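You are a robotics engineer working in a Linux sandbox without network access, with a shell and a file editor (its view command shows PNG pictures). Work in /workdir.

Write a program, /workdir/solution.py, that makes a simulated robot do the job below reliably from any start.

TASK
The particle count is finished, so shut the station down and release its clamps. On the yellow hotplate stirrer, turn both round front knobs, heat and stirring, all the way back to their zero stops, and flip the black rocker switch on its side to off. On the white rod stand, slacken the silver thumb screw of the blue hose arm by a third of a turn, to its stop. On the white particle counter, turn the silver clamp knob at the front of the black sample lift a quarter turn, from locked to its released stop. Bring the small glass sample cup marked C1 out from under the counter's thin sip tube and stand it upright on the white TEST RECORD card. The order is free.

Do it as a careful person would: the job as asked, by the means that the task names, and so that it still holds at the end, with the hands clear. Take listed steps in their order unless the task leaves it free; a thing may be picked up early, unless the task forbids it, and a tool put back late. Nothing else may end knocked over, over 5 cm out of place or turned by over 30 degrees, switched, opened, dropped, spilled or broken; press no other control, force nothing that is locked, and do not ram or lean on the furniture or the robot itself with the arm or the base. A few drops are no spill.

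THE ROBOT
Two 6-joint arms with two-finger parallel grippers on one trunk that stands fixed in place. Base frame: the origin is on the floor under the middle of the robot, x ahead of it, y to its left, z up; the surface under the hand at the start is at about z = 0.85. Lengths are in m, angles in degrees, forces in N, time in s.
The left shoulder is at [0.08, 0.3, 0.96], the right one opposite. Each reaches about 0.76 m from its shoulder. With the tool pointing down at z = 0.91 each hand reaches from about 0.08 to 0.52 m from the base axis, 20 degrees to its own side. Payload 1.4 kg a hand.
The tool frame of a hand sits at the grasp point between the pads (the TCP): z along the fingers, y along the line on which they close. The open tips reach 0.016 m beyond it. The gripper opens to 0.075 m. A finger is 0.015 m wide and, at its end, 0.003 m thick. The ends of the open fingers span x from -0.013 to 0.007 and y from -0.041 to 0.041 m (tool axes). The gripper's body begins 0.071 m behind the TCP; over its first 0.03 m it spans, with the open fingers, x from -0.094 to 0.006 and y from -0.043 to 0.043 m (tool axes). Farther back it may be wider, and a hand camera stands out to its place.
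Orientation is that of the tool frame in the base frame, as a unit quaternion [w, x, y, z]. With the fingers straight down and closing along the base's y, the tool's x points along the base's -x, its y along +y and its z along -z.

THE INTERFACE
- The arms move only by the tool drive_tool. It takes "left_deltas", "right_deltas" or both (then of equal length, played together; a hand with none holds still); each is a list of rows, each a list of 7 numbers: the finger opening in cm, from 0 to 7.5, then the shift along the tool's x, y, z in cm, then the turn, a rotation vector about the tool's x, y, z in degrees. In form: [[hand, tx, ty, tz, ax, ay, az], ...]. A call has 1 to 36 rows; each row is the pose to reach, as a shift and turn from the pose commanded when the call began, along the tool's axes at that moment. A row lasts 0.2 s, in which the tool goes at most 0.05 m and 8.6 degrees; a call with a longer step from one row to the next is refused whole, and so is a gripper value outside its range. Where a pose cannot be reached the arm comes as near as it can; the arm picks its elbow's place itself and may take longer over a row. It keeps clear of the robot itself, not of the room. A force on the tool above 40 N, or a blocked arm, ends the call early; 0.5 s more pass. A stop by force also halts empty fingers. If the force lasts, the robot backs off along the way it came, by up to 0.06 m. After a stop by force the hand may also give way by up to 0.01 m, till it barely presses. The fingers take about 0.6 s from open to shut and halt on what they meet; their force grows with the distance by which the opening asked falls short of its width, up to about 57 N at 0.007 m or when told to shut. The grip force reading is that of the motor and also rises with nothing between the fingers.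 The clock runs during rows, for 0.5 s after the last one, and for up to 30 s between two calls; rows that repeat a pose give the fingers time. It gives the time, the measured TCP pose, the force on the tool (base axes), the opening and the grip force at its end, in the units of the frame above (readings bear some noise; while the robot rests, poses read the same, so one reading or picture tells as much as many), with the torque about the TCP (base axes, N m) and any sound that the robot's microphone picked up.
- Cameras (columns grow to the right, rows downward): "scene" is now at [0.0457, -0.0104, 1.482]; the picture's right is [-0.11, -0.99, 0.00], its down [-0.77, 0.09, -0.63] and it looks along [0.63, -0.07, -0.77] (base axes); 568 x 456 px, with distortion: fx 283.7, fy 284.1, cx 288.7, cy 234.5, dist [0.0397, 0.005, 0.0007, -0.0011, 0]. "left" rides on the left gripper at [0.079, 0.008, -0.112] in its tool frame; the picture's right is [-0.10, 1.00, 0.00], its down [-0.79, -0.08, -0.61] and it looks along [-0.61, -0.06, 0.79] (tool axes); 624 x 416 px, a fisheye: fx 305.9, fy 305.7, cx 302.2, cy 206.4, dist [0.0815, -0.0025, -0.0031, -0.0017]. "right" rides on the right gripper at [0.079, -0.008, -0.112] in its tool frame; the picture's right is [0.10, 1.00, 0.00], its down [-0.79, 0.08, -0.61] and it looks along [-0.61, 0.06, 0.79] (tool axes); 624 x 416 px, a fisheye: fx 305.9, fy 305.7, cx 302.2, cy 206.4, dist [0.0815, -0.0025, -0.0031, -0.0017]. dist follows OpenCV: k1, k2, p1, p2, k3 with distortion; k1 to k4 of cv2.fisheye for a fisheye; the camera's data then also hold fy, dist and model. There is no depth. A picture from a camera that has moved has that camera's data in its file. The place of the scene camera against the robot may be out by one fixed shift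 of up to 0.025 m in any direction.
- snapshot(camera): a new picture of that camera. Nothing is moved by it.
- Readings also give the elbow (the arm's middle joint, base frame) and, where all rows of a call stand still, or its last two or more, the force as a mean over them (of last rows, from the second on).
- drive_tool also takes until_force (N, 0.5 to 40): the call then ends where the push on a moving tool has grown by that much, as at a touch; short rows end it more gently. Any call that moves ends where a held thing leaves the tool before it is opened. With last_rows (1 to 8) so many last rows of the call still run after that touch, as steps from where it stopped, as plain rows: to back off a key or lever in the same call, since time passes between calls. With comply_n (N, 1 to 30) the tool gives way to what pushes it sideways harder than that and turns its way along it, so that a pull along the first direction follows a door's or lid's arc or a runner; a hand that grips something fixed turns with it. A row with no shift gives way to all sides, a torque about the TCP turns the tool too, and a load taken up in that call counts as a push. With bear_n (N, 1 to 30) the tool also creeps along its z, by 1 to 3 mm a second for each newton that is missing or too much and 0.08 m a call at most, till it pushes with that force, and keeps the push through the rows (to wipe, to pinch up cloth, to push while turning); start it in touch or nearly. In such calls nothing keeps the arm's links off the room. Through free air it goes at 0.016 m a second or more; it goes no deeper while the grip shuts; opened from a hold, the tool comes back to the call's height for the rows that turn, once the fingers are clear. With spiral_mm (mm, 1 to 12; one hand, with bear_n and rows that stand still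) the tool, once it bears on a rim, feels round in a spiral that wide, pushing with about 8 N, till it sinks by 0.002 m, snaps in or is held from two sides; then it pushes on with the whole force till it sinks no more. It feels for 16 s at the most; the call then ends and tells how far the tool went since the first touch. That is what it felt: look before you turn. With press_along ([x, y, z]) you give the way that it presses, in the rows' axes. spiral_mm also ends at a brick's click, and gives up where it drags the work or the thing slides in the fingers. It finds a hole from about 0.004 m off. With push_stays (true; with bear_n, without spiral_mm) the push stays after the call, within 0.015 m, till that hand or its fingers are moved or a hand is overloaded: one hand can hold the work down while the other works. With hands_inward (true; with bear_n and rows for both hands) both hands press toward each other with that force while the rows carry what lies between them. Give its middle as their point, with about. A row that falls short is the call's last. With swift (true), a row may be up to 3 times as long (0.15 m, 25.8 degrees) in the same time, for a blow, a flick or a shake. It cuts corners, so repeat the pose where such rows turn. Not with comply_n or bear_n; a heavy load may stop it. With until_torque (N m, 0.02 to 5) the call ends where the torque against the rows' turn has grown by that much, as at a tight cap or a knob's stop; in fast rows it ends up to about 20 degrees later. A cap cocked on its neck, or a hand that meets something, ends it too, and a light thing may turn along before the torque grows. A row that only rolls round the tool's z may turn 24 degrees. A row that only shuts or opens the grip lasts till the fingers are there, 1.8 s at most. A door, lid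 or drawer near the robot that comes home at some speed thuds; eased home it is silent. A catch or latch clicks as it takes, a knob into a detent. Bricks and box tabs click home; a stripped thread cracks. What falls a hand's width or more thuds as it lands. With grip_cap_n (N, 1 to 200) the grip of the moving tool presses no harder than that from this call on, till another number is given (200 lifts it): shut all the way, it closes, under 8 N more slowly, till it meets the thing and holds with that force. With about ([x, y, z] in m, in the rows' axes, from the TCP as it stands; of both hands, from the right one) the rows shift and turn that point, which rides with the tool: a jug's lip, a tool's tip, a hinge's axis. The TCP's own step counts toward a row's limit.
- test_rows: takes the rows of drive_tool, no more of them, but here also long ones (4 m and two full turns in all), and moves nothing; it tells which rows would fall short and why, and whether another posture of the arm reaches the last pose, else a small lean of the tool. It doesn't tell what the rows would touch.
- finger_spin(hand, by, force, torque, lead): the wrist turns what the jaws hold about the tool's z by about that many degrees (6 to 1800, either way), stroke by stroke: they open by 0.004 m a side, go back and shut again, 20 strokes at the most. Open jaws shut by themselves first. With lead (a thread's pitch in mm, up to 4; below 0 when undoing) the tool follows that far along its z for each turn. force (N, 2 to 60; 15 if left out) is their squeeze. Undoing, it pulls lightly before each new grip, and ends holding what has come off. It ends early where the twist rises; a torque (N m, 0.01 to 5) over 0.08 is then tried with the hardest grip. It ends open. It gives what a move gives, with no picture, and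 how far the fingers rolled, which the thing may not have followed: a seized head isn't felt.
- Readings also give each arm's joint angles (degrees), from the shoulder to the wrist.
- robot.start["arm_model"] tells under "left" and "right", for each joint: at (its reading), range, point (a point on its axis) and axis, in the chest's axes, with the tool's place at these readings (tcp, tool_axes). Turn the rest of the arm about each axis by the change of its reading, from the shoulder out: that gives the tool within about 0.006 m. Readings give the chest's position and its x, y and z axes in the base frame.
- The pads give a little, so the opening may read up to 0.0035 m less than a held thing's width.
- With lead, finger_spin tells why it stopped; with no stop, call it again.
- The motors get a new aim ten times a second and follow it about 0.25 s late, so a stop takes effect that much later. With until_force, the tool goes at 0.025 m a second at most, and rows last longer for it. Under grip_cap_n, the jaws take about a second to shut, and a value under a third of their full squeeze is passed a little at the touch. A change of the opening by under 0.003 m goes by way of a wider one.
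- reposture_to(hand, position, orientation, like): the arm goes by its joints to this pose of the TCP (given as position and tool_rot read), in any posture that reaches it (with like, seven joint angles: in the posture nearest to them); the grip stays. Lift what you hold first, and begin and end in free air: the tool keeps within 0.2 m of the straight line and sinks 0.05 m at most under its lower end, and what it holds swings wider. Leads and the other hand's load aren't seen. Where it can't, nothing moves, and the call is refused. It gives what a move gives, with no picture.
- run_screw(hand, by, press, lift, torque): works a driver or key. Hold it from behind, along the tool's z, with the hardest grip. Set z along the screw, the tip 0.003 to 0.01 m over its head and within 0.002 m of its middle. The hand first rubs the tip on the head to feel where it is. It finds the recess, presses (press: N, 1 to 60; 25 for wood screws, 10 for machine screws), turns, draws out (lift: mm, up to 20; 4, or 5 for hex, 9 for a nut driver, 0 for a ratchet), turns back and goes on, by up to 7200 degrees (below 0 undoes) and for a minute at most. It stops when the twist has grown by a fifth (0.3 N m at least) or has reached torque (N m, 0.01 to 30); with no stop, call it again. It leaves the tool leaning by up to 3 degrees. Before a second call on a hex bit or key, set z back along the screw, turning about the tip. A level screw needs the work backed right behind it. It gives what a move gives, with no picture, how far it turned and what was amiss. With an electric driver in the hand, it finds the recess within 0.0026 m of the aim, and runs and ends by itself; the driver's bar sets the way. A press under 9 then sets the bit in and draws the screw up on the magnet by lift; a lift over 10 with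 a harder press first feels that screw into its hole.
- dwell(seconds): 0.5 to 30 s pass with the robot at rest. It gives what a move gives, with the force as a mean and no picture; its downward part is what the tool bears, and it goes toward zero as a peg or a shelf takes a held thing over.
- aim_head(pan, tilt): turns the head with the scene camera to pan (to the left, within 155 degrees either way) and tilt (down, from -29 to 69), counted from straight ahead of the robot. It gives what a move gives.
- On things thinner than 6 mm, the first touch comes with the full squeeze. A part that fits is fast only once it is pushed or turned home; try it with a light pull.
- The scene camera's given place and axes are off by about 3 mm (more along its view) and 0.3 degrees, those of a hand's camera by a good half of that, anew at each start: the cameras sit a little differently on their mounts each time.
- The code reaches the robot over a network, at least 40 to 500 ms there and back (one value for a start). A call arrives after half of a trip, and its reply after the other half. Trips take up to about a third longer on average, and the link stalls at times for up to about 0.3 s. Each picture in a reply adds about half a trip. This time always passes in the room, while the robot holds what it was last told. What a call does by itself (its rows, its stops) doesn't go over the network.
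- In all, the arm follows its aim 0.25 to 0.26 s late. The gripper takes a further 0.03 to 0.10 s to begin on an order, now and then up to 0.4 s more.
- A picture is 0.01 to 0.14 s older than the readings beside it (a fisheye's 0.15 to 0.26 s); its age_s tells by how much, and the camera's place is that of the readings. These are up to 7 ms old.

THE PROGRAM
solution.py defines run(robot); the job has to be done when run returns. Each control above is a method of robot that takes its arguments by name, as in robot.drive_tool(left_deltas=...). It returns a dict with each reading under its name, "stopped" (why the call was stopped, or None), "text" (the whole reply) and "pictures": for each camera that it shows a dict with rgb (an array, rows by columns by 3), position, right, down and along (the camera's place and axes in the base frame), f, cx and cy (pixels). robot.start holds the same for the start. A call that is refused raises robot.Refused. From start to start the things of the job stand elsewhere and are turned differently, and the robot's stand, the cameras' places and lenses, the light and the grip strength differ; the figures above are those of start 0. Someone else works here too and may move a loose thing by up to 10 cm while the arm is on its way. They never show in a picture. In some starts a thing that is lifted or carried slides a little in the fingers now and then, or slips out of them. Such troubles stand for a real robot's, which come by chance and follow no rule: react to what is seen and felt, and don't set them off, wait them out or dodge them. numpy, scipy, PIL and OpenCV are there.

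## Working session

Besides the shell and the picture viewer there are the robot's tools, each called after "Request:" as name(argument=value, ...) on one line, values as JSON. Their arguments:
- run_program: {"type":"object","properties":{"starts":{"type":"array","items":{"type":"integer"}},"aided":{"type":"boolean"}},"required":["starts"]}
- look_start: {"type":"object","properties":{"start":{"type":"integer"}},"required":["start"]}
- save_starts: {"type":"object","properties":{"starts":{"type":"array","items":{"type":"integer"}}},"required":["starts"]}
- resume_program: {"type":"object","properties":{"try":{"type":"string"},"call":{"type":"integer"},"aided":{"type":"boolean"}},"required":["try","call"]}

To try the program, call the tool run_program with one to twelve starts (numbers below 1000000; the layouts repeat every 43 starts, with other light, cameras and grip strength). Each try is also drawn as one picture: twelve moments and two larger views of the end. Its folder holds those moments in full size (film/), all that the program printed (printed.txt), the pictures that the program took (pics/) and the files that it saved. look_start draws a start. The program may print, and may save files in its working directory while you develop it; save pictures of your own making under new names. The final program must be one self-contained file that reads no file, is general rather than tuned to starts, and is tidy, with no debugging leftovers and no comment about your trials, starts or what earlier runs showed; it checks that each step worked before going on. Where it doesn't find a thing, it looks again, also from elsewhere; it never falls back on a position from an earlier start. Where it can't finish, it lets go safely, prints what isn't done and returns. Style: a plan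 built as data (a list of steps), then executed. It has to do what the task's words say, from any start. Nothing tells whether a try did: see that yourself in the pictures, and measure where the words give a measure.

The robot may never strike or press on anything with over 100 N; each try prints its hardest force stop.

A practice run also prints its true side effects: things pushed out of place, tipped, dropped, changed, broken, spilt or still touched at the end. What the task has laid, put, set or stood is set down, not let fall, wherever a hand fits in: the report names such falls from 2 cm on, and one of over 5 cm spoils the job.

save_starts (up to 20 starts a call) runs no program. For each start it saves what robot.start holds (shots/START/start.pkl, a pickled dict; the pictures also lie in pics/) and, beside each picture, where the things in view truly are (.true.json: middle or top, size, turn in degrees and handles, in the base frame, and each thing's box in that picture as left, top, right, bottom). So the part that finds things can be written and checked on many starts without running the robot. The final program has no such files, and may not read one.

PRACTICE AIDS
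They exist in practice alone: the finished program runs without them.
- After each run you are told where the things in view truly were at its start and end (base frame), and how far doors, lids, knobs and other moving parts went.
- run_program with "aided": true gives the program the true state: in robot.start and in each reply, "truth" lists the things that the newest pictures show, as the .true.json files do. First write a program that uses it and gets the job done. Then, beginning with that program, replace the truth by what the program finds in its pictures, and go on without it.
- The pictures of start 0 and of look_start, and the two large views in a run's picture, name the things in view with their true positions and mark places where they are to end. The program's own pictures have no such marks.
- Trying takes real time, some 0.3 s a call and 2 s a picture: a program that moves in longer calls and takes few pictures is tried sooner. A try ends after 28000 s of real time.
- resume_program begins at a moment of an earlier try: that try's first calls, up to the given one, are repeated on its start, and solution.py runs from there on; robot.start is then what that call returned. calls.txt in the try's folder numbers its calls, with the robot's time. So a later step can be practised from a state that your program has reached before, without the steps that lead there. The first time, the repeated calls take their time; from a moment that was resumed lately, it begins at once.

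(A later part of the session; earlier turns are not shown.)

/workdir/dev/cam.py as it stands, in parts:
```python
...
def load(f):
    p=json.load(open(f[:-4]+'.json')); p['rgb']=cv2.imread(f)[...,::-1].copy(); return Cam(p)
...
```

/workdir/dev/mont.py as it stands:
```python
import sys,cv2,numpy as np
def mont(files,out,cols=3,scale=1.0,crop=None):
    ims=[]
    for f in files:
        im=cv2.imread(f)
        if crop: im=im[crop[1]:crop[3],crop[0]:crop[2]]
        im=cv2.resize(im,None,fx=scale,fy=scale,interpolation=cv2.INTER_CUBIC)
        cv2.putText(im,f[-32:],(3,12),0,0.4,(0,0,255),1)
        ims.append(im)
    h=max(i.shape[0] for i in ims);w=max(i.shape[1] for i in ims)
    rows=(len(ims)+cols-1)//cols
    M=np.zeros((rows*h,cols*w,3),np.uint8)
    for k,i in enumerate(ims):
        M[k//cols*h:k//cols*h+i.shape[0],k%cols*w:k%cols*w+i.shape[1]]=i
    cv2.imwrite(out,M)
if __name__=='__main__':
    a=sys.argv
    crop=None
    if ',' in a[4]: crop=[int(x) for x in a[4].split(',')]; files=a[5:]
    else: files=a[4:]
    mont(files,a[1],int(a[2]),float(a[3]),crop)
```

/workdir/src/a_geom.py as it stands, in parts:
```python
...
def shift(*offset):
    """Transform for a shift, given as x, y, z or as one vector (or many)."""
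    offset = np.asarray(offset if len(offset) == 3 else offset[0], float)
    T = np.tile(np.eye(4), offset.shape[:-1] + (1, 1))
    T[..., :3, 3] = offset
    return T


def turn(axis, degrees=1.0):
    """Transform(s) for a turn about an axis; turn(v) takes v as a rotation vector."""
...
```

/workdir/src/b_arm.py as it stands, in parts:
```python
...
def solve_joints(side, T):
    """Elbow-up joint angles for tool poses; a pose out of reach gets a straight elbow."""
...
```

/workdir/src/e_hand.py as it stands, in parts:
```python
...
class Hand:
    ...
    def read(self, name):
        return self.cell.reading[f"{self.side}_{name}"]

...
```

View /workdir/runs/008_start0/film.png

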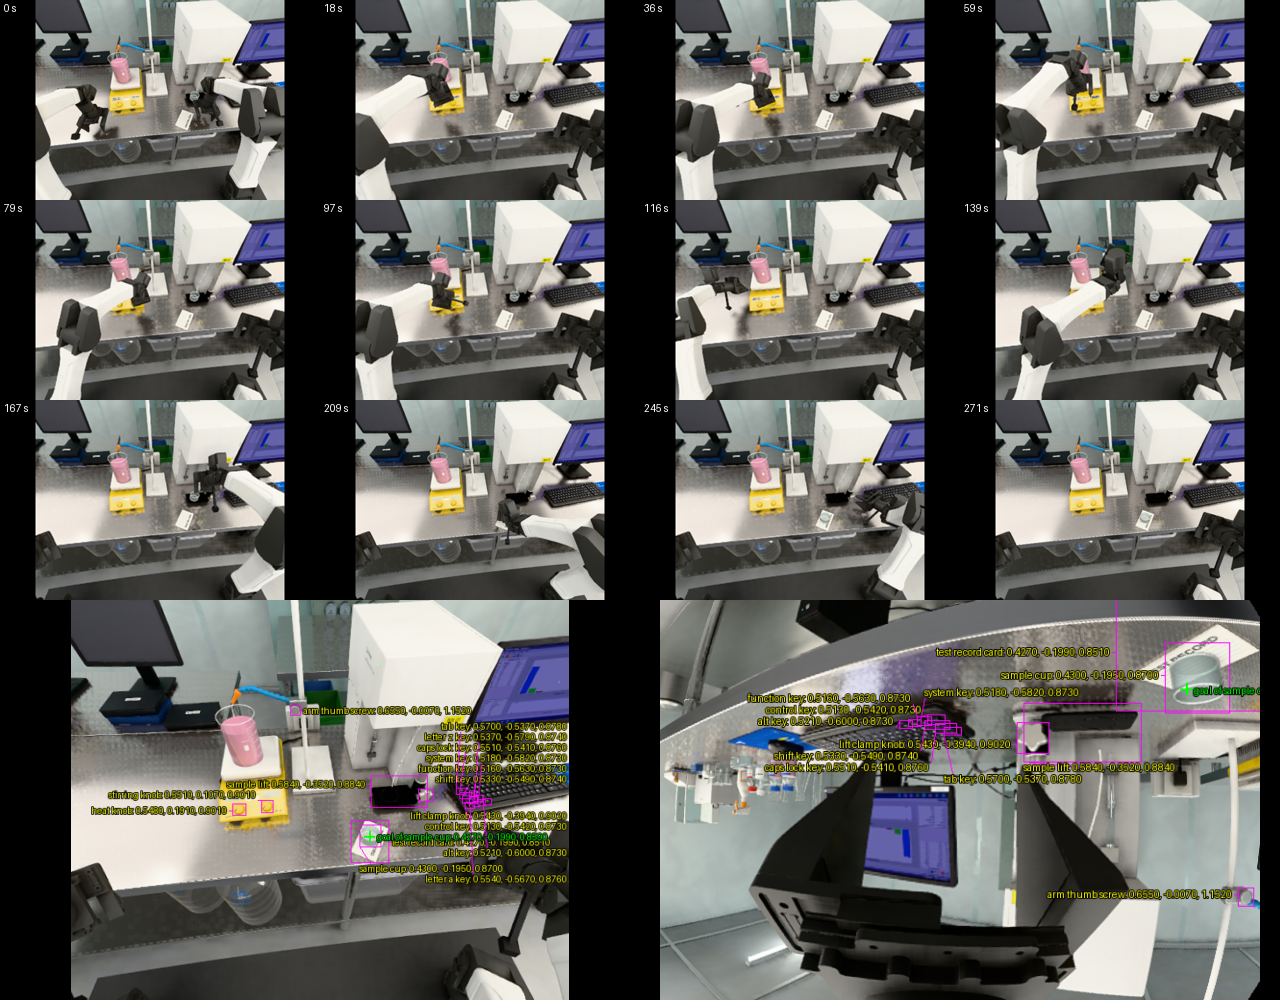

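```bash
cd /workdir && cat > dev/fric.py <<'E'
import sys,pickle; 
for f in ['a_geom','b_arm']: exec(open(f'src/{f}.py').read())
np.set_printoptions(precision=2,suppress=True,linewidth=190)
def P(r,side):
    w,x,y,z=r[side+'_tool_rot']; return shift(r[side+'_position'])@turn(Rotation.from_quat([x,y,z,w]).as_rotvec(degrees=True))
def rq(r,side):
    j=np.array(r[side+'_joint angles'])[[0,1,3,4,5,6]]; j[4]-=90
    if side=='left': j[[0,4,5]]*=-1
    return j
L=pickle.load(open(sys.argv[1]+'/log.pkl','rb')); st=pickle.load(open('shots/%s/start.pkl'%sys.argv[2],'rb')); side=sys.argv[3]
C=P(st,side); print(C,rq(st,side)); prev=rq(st,side)
for e in L:
    if e['kind']!='drive_tool' or side+'_deltas' not in e['kw']: continue
    R=np.array(e['kw'][side+'_deltas']); Ts=C@shift(R[:,1:4]/100)@turn(R[:,4:]); qs=solve_joints(side,np.r_[C[None],Ts]); C=Ts[-1]
    q=rq(e['out'],side); print('%3d %-10s'%(e['n'],e['where'][-4][:10]),'cmd-meas',qs[-1]-q,' moved',q-prev,'q',q.round(0)); prev=q
E
python dev/fric.py runs/008_start0 0 left | cut -c1-170 | head -90
```

```text
[[-1.    0.01 -0.01  0.39]
 [ 0.01  1.    0.01  0.3 ]
 [ 0.01  0.01 -1.    0.89]
 [ 0.    0.    0.    1.  ]] [-0.5 26.7 93.  61.1 -0.4  0.2]
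  1 survey     cmd-meas [-0.18 -0.78 -0.16 -0.08  0.04 -0.09]  moved [  0.2  -1.6 -14.7  17.2  -0.1   0.1] q [-0. 25. 78. 78. -0.  0.]
  2 park       cmd-meas [-0.18  0.07  0.75 -0.81 -0.13 -0.13]  moved [ 25.3 -76.   60.9 -32.5   0.7  -0.5] q [ 25. -51. 139.  46.   0.  -0.]
  7 inspect    cmd-meas [-0.12  1.2  -1.83  0.79 -0.43 -0.17]  moved [-44.2  89.7 -88.5  22.   -8.6 -19.9] q [-19.  39.  51.  68.  -8. -20.]
 10 turn_once  cmd-meas [-0.3  -1.19  0.92 -0.84 -0.2   0.21]  moved [ -2.6 -12.1  25.1 -14.   -2.9  67.5] q [-22.  27.  76.  54. -11.  47.]
 13 settle     cmd-meas [ 0.44  0.63  0.98 -0.97  0.53  0.35]  moved [ 0.4  1.5  4.2 -9.1  0.1  1.5] q [-21.  28.  80.  45. -11.  49.]
 14 settle     cmd-meas [ 0.22  0.81  0.33 -0.54  0.19  0.38]  moved [ 0.9  1.5  0.8 -0.6  1.1  0.1] q [-20.  30.  81.  44. -10.  49.]
 17 settle     cmd-meas [ 0.23  0.29  0.19 -0.96 -0.15  0.42]  moved [ 0.   1.9 -0.5 -0.2  0.   0.1] q [-20.  32.  80.  44. -10.  49.]
 18 settle     cmd-meas [ 0.2  -0.28  0.04 -0.71 -0.48  0.28]  moved [ 0.   0.   0.  -0.7  0.   0.1] q [-20.  32.  80.  43. -10.  49.]
 19 settle     cmd-meas [ 0.22 -0.77  0.35 -0.69 -0.09  0.07]  moved [ 0.  -0.1 -0.4  0.1 -0.6  0.2] q [-20.  32.  80.  43. -11.  49.]
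 20 settle     cmd-meas [ 0.05 -0.91  0.62 -0.45 -0.07  0.01]  moved [ 0.1 -0.4  0.2 -0.2  0.2 -0.1] q [-20.  31.  80.  43. -10.  49.]
 21 settle     cmd-meas [ 0.26  0.77 -0.1  -0.08  0.26  0.11]  moved [ 0.2  1.1  0.7 -2.9  0.   0.1] q [-20.  32.  81.  40. -10.  49.]
 22 settle     cmd-meas [ 0.1   0.89 -0.46 -0.1   0.12  0.18]  moved [ 0.4  1.5 -0.2  0.3  0.4  0.1] q [-20.  34.  81.  40. -10.  50.]
 23 settle     cmd-meas [ 0.03  0.76 -0.52 -0.11 -0.04  0.15]  moved [-0.1  0.2 -0.3  0.   0.   0.2] q [-20.  34.  80.  40. -10.  50.]
 24 settle     cmd-meas [-0.09  0.39  0.05 -0.35 -0.11  0.22]  moved [ 0.   0.2 -0.5  0.1  0.  -0.1] q [-20.  34.  80.  41. -10.  50.]
 25 turn_once  cmd-meas [ 0.01  0.29  0.15 -0.95 -0.41  0.32]  moved [-0.1  0.1 -0.1  0.6  0.3 -0.1] q [-20.  34.  80.  41. -10.  50.]
 26 zero_knob  cmd-meas [ 0.19  0.46 -0.14 -0.29  0.23 -0.49]  moved [  0.9   1.1  -2.8   1.   -0.2 -13.2] q [-19.  35.  77.  42. -10.  36.]
 27 zero_knob  cmd-meas [ 0.26  0.69 -0.35  0.1   0.56 -0.43]  moved [  1.2   0.6  -2.    0.8   0.2 -13.9] q [-18.  36.  75.  43. -10.  22.]
 28 zero_knob  cmd-meas [ 0.25  0.69 -0.26  0.23  0.64 -0.67]  moved [  1.4   0.3  -1.2   0.5   0.5 -13.5] q [-16.  36.  74.  44.  -9.   9.]
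 29 zero_knob  cmd-meas [ 0.27  0.43  0.44 -0.28  0.95 -0.78]  moved [  1.4   0.   -0.6   0.5   0.3 -13.6] q [-15.  36.  73.  44.  -9.  -5.]
 30 zero_knob  cmd-meas [ 0.17  0.42  0.74 -0.51  1.05 -0.42]  moved [  1.5  -0.8   1.   -0.4   0.5 -14.1] q [-14.  35.  74.  44.  -8. -19.]
 31 zero_knob  cmd-meas [ 0.16  0.33  1.01 -0.71  1.41 -0.76]  moved [  1.3  -1.2   2.1  -1.    0.2 -13.5] q [-12.  34.  76.  43.  -8. -32.]
 32 zero_knob  cmd-meas [ 0.07  0.57  0.83 -0.66  1.4  -0.46]  moved [  1.2  -1.9   3.4  -1.7   0.5 -14.3] q [-11.  32.  80.  41.  -8. -47.]
 33 zero_knob  cmd-meas [ 0.02  0.88  0.33 -0.33  1.59 -0.39]  moved [  0.9  -2.2   4.3  -2.3   0.2 -14.3] q [-10.  30.  84.  39.  -8. -61.]
 34 zero_knob  cmd-meas [ 0.05  0.39  1.13 -1.27  1.34 -1.62]  moved [  0.5  -1.5   3.3  -1.2   0.5 -13.3] q [-10.  29.  87.  37.  -7. -74.]
 35 let_go     cmd-meas [-0.04  0.41 -0.01 -0.34  0.17  0.  ]  moved [ 0.   0.   0.   0.1 -0.2  0.2] q [-10.  29.  87.  38.  -7. -74.]
 36 let_go     cmd-meas [ 0.06  0.41 -0.01 -0.24  0.17  0.  ]  moved [-0.1  0.   0.  -0.1  0.   0. ] q [-10.  29.  87.  37.  -7. -74.]
 37 let_go     cmd-meas [-0.1  -0.65 -0.65  0.6  -0.09 -0.13]  moved [-1.1 -7.7 -1.   9.7 -0.3 -1. ] q [-11.  21.  86.  47.  -8. -75.]
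 38 inspect    cmd-meas [-0.3   0.24  0.33 -0.16 -0.13  0.39]  moved [ -8.3  18.8 -39.9  23.5  -1.2  54.2] q [-19.  40.  46.  71.  -9. -21.]
 41 inspect    cmd-meas [-0.08 -0.11  1.64 -1.   -0.03  0.33]  moved [-0.3  0.8  0.4 -0.3 -0.1  0.6] q [-20.  40.  47.  70.  -9. -20.]
 44 turn_once  cmd-meas [-0.19 -1.19  0.83 -0.62 -0.2   0.65]  moved [-12.4  -3.8  15.3 -10.5  -5.9  63.2] q [-32.  37.  62.  60. -15.  43.]
 47 settle     cmd-meas [ 0.26  0.32  1.07 -1.07  0.05  0.37]  moved [ 1.1  1.9  1.8 -6.9  0.   2.2] q [-31.  39.  64.  53. -15.  45.]
 48 settle     cmd-meas [ 0.3   0.3   0.6  -0.44  0.29  0.09]  moved [ 0.4  1.6  0.6 -1.   0.   0. ] q [-30.  40.  64.  52. -15.  45.]
 51 settle     cmd-meas [ 0.44  0.43  0.4  -0.3   0.55  0.06]  moved [ 0.1  0.8  0.  -0.7  0.   0. ] q [-30.  41.  64.  51. -15.  45.]
 52 settle     cmd-meas [ 0.37  0.62  0.21 -0.48  0.23  0.15]  moved [ 0.8  2.4  0.  -2.3  0.9  0.4] q [-30.  43.  64.  49. -14.  46.]
 53 settle     cmd-meas [ 0.13  0.46  0.3  -0.29 -0.07  0.23]  moved [ 0.2  0.3 -0.1 -0.6  0.   0.1] q [-29.  44.  64.  48. -14.  46.]
 54 settle     cmd-meas [ 0.14  0.1   0.43 -0.37 -0.26  0.12]  moved [-0.2  0.2 -0.2  0.3 -0.1  0.1] q [-30.  44.  64.  49. -14.  46.]
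 55 settle     cmd-meas [ 0.03 -0.18  0.38 -0.16 -0.36  0.19]  moved [0.1 0.  0.  0.  0.  0. ] q [-29.  44.  64.  49. -14.  46.]
 56 turn_once  cmd-meas [ 0.03 -0.18  0.48 -0.36 -0.36  0.19]  moved [ 0.   0.  -0.1  0.2  0.   0. ] q [-29.  44.  64.  49. -14.  46.]
 57 zero_knob  cmd-meas [ 0.14  0.21 -0.18  0.45  0.17 -0.55]  moved [  0.9   1.1  -3.    1.1  -0.1 -13.3] q [-28.  45.  61.  50. -14.  32.]
 58 zero_knob  cmd-meas [ 0.21  0.52 -0.6   0.97  0.46 -0.53]  moved [  1.1   0.6  -2.1   0.8   0.2 -13.9] q [-27.  46.  59.  51. -14.  19.]
 59 zero_knob  cmd-meas [ 0.18  0.12  0.34  0.32  0.99 -0.44]  moved [  1.3   0.6  -2.    1.2   0.  -13.9] q [-26.  46.  57.  52. -14.   5.]
 60 zero_knob  cmd-meas [ 0.17  0.05  0.51  0.22  1.33 -0.42]  moved [  1.3  -0.5   0.4  -0.2   0.2 -13.8] q [-25.  46.  57.  52. -14.  -9.]
 61 zero_knob  cmd-meas [ 0.23 -0.04  0.9  -0.17  1.84 -0.35]  moved [  1.2  -1.2   1.7  -0.7   0.  -13.9] q [-24.  44.  59.  51. -14. -23.]
 62 zero_knob  cmd-meas [ 0.07  0.21  0.75 -0.21  1.71 -0.48]  moved [  1.3  -2.1   3.5  -1.7   0.6 -13.8] q [-22.  42.  62.  49. -13. -37.]
 63 zero_knob  cmd-meas [ 0.03 -0.    1.26 -0.92  1.79 -0.69]  moved [  1.   -2.    3.7  -1.5   0.3 -13.9] q [-21.  40.  66.  48. -13. -51.]
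 64 zero_knob  cmd-meas [-0.05  0.11  1.06 -1.18  1.57 -0.62]  moved [  0.8  -2.5   4.9  -2.2   0.5 -14.4] q [-20.  38.  71.  46. -12. -65.]
 65 zero_knob  cmd-meas [-0.04  0.13  1.11 -1.52  1.71 -0.84]  moved [  0.4  -2.4   4.8  -2.2   0.  -14.4] q [-20.  36.  76.  43. -12. -80.]
 66 zero_knob  cmd-meas [-0.08  0.19  0.69 -1.29  1.1  -1.18]  moved [  0.1  -2.3   5.1  -2.7   0.6 -14.6] q [-20.  33.  81.  41. -12. -94.]
 67 let_go     cmd-meas [ 0.05 -0.02  0.14 -0.01 -0.08  0.08]  moved [ 0.  -0.1  0.   0.1 -0.3  0.1] q [-20.  33.  81.  41. -12. -94.]
 68 let_go     cmd-meas [ 0.05 -0.12  0.14 -0.01 -0.18  0.08]  moved [0.  0.1 0.  0.  0.1 0. ] q [-20.  33.  81.  41. -12. -94.]
 69 let_go     cmd-meas [-0.27 -0.77 -0.34  0.31 -0.53 -0.3 ]  moved [-1.7 -7.4 -1.6 10.2 -0.5 -1.5] q [-22.  26.  79.  51. -12. -96.]
 70 inspect    cmd-meas [ 0.28  0.81 -0.62  0.37  0.41  0.35]  moved [  1.8  12.7 -31.   18.3   2.7  74.5] q [-20.  38.  48.  69. -10. -21.]
 73 switch_off cmd-meas [ 0.04  1.25 -0.74  0.04  0.17  0.06]  moved [ 34.1   3.5  27.5 -52.7  62.4  34.1] q [14. 42. 76. 17. 53. 13.]
 76 settle     cmd-meas [-0.29  1.09 -0.87 -1.02 -0.25 -0.78]  moved [ -2.6   9.1 -10.2  -0.3  -1.4  -2.5] q [12. 51. 66. 16. 51. 11.]
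 77 settle     cmd-meas [-0.3   0.72 -0.42  0.36 -0.34  0.11]  moved [-0.3  0.1 -0.3 -2.4 -0.6 -1.7] q [11. 51. 65. 14. 51.  9.]
 78 settle     cmd-meas [-0.14  0.4   0.07  0.4  -0.23  0.54]  moved [-0.1  0.   0.   1.  -0.1  0.2] q [11. 51. 65. 15. 51.  9.]
 81 settle     cmd-meas [-0.1   0.96 -0.62  0.16 -0.21 -0.05]  moved [-0.9  4.8 -7.9  3.  -0.6  0.2] q [10. 56. 58. 18. 50.  9.]
 82 settle     cmd-meas [ 0.    0.78 -0.38 -0.06 -0.14  0.16]  moved [ 0.   0.8 -1.1  0.3 -0.1 -0.7] q [10. 57. 56. 18. 50.  9.]
 83 switch_off cmd-meas [-1.16 -0.46  1.13 -0.5   0.79 -0.49]  moved [-1.9 -0.4  2.1 -4.  -3.3 -2.3] q [ 8. 56. 58. 14. 47.  6.]
 84 switch_off cmd-meas [ 0.2   0.5   0.17 -0.16  0.49  0.22]  moved [ 2.2  0.7 -2.8  4.4  3.   2.8] q [11. 57. 56. 19. 50.  9.]
 85 switch_off cmd-meas [ 0.49 -1.25  0.73 -0.26  0.66  0.55]  moved [  3.1 -12.8  19.4  -2.4   2.3   3.4] q [14. 44. 75. 16. 52. 12.]
 88 inspect    cmd-meas [-0.01 -0.08  0.58 -0.2  -0.31 -0.32]  moved [-32.9  -7.3 -23.3  51.1 -60.6 -32. ] q [-19.  37.  52.  67.  -9. -20.]
 91 inspect    cmd-meas [-0.07 -0.96  0.47 -0.59 -0.5   0.34]  moved [-22.3 -13.2  12.6 -48.1 -31.7   8.6] q [-42.  24.  64.  19. -40. -11.]
 94 turn_once  cmd-meas [-0.18  0.39  0.45 -0.17  0.16 -0.01]  moved [ -2.4   4.3   9.9 -33.4  -4.1  41.4] q [-44.  28.  74. -14. -44.  30.]
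 97 settle     cmd-meas [ 0.29  0.04  0.39  0.38  0.48 -0.22]  moved [  3.3  11.5 -15.6   5.5   3.9  -0.1] q [-41.  40.  59.  -9. -41.  30.]
 98 settle     cmd-meas [ 0.2  -0.19  0.43 -0.43  0.21  0.07]  moved [ 0.6  0.  -0.3  1.7  0.7 -0.7] q [-40.  40.  58.  -7. -40.  30.]
 99 settle     cmd-meas [ 0.11 -0.48  0.45 -0.25 -0.04 -0.  ]  moved [ 0.   0.   0.1 -1.   0.1  0.3] q [-40.  40.  58.  -8. -40.  30.]
102 settle     cmd-meas [ 0.29  0.42  0.21  0.31  0.23 -0.09]  moved [ 0.3  1.  -3.3  0.9  0.   0.1] q [-40.  41.  55.  -7. -40.  30.]
103 settle     cmd-meas [ 0.21  0.54 -0.07  0.49  0.23 -0.21]  moved [0.3 0.7 0.  0.5 0.3 0. ] q [-39.  41.  55.  -7. -40.  30.]
104 settle     cmd-meas [ 0.4   0.64 -0.35  0.4   0.58 -0.22]  moved [  1.1   6.1 -10.5   4.7   1.1   0. ] q [-38.  47.  45.  -2. -38.  30.]
105 settle     cmd-meas [ 0.32  0.72 -0.6   0.4   0.22 -0.24]  moved [ 0.3  0.1 -0.2  0.1  0.7 -0.1] q [-38.  48.  44.  -2. -38.  30.]
106 turn_once  cmd-meas [ 0.32  0.62 -0.3  -0.6   0.02  0.06]  moved [ 0.   0.1 -0.3  1.   0.2 -0.3] q [-38.  48.  44.  -1. -38.  30.]
107 let_go     cmd-meas [ 0.25  0.86 -0.54 -0.1  -0.06 -0.01]  moved [ 0.   0.  -0.1  0.3  0.2 -0.2] q [-38.  48.  44.  -0. -37.  30.]
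108 let_go     cmd-meas [ 0.25  0.76 -0.04  0.2   0.44 -0.21]  moved [ 0.   0.1 -0.5 -0.3 -0.5  0.2] q [-38.  48.  44.  -1. -38.  30.]
109 let_go     cmd-meas [-0.38 -0.94  0.37 -0.4  -0.48 -0.18]  moved [ -4.4 -15.1  27.4 -10.3  -4.1  -0.2] q [-42.  33.  71. -11. -42.  30.]
110 park       cmd-meas [ 1.38 -1.15  0.96  1.48  1.16 -0.31]  moved [ 66.8 -83.2  69.1  54.9  42.  -29.5] q [ 24. -51. 140.  44.   0.  -0.]
```

```bash
cd /workdir && ls runs/008_start0/pics | tr '\n' ' '; python dev/mont.py view/a.png 3 1.0 runs/008_start0/pics/0{09,12,16,75,80,90,93,96}_left.png runs/008_start0/pics/101_left.png
```

```text
000_left.json 000_left.png 000_right.json 000_right.png 000_scene.json 000_scene.png 007_scene.json 007_scene.png 010_left.json 010_left.png 014_left.json 014_left.png 019_left.json 019_left.png 048_left.json 048_left.png 052_left.json 052_left.png 056_left.json 056_left.png 060_left.json 060_left.png 088_left.json 088_left.png 092_left.json 092_left.png 097_left.json 097_left.png 106_left.json 106_left.png 109_left.json 109_left.png 113_left.json 113_left.png 116_left.json 116_left.png 122_left.json 122_left.png 136_right.json 136_right.png 140_right.json 140_right.png 143_right.json 143_right.png 147_right.json 147_right.png 151_right.json 151_right.png 157_right.json 157_right.png 160_right.json 160_right.png 172_scene.json 172_scene.png 174_right.json 174_right.png 186_right.json 186_right.png 190_right.json 190_right.png 193_right.json 193_right.png 196_right.json 196_right.png 214_right.json 214_right.png 217_scene.json 217_scene.png [ WARN:0@0.013] global loadsave.cpp:275 findDecoder imread_('runs/008_start0/pics/009_left.png'): can't open/read file: check file path/integrity
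Traceback (most recent call last):
  File "/workdir/dev/mont.py", line 21, in <module>
    mont(files,a[1],int(a[2]),float(a[3]),crop)
    ~~~~^^^^^^^^^^^^^^^^^^^^^^^^^^^^^^^^^^^^^^^
  File "/workdir/dev/mont.py", line 7, in mont
    im=cv2.resize(im,None,fx=scale,fy=scale,interpolation=cv2.INTER_CUBIC)
cv2.error: OpenCV(4.12.0) /io/opencv/modules/imgproc/src/resize.cpp:4208: error: (-215:Assertion failed) !ssize.empty() in function 'resize'
```

View /workdir/view/a.png

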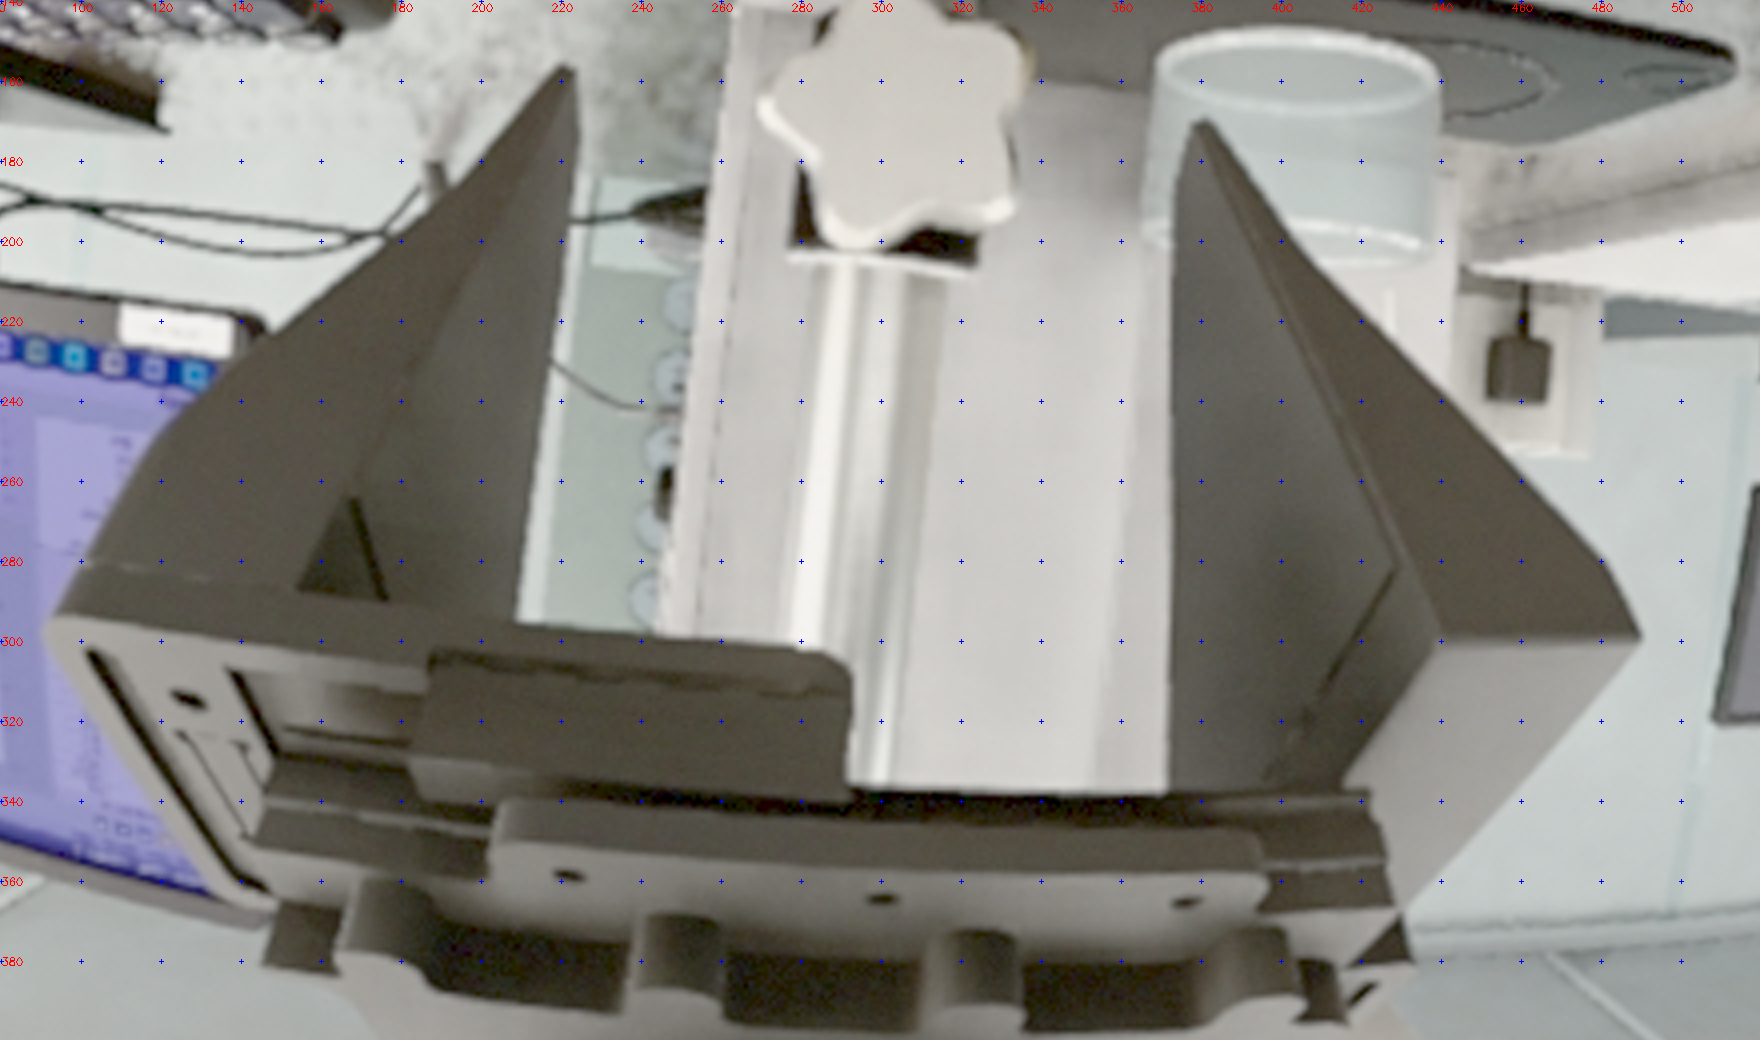

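```bash
cd /workdir && python dev/mont.py view/a.png 3 1.0 runs/008_start0/pics/{010,014,019,092,097,106,113,116,122}_left.png; python dev/mont.py view/b.png 3 1.0 runs/008_start0/pics/{136,140,143,147,151,160,186,193,214}_right.png; head -30 runs/008_start0/calls.txt
```

```text
1 1.4 s drive_tool
2 4.1 s drive_tool
3 5.5 s drive_tool
4 8.2 s drive_tool
5 9.3 s dwell
6 9.5 s snapshot
7 13.1 s drive_tool
8 14.2 s dwell
9 14.3 s snapshot
10 17.6 s drive_tool
11 18.8 s dwell
12 18.9 s snapshot
13 20.5 s drive_tool
14 21.8 s drive_tool
15 22.9 s dwell
16 23.0 s snapshot
17 24.1 s drive_tool
18 25.1 s drive_tool
19 26.2 s drive_tool
20 27.2 s drive_tool
21 28.7 s drive_tool
22 29.9 s drive_tool
23 31.0 s drive_tool
24 32.0 s drive_tool
25 35.6 s drive_tool
26 37.1 s drive_tool
27 38.5 s drive_tool
28 40.0 s drive_tool
29 41.4 s drive_tool
30 43.4 s drive_tool
```

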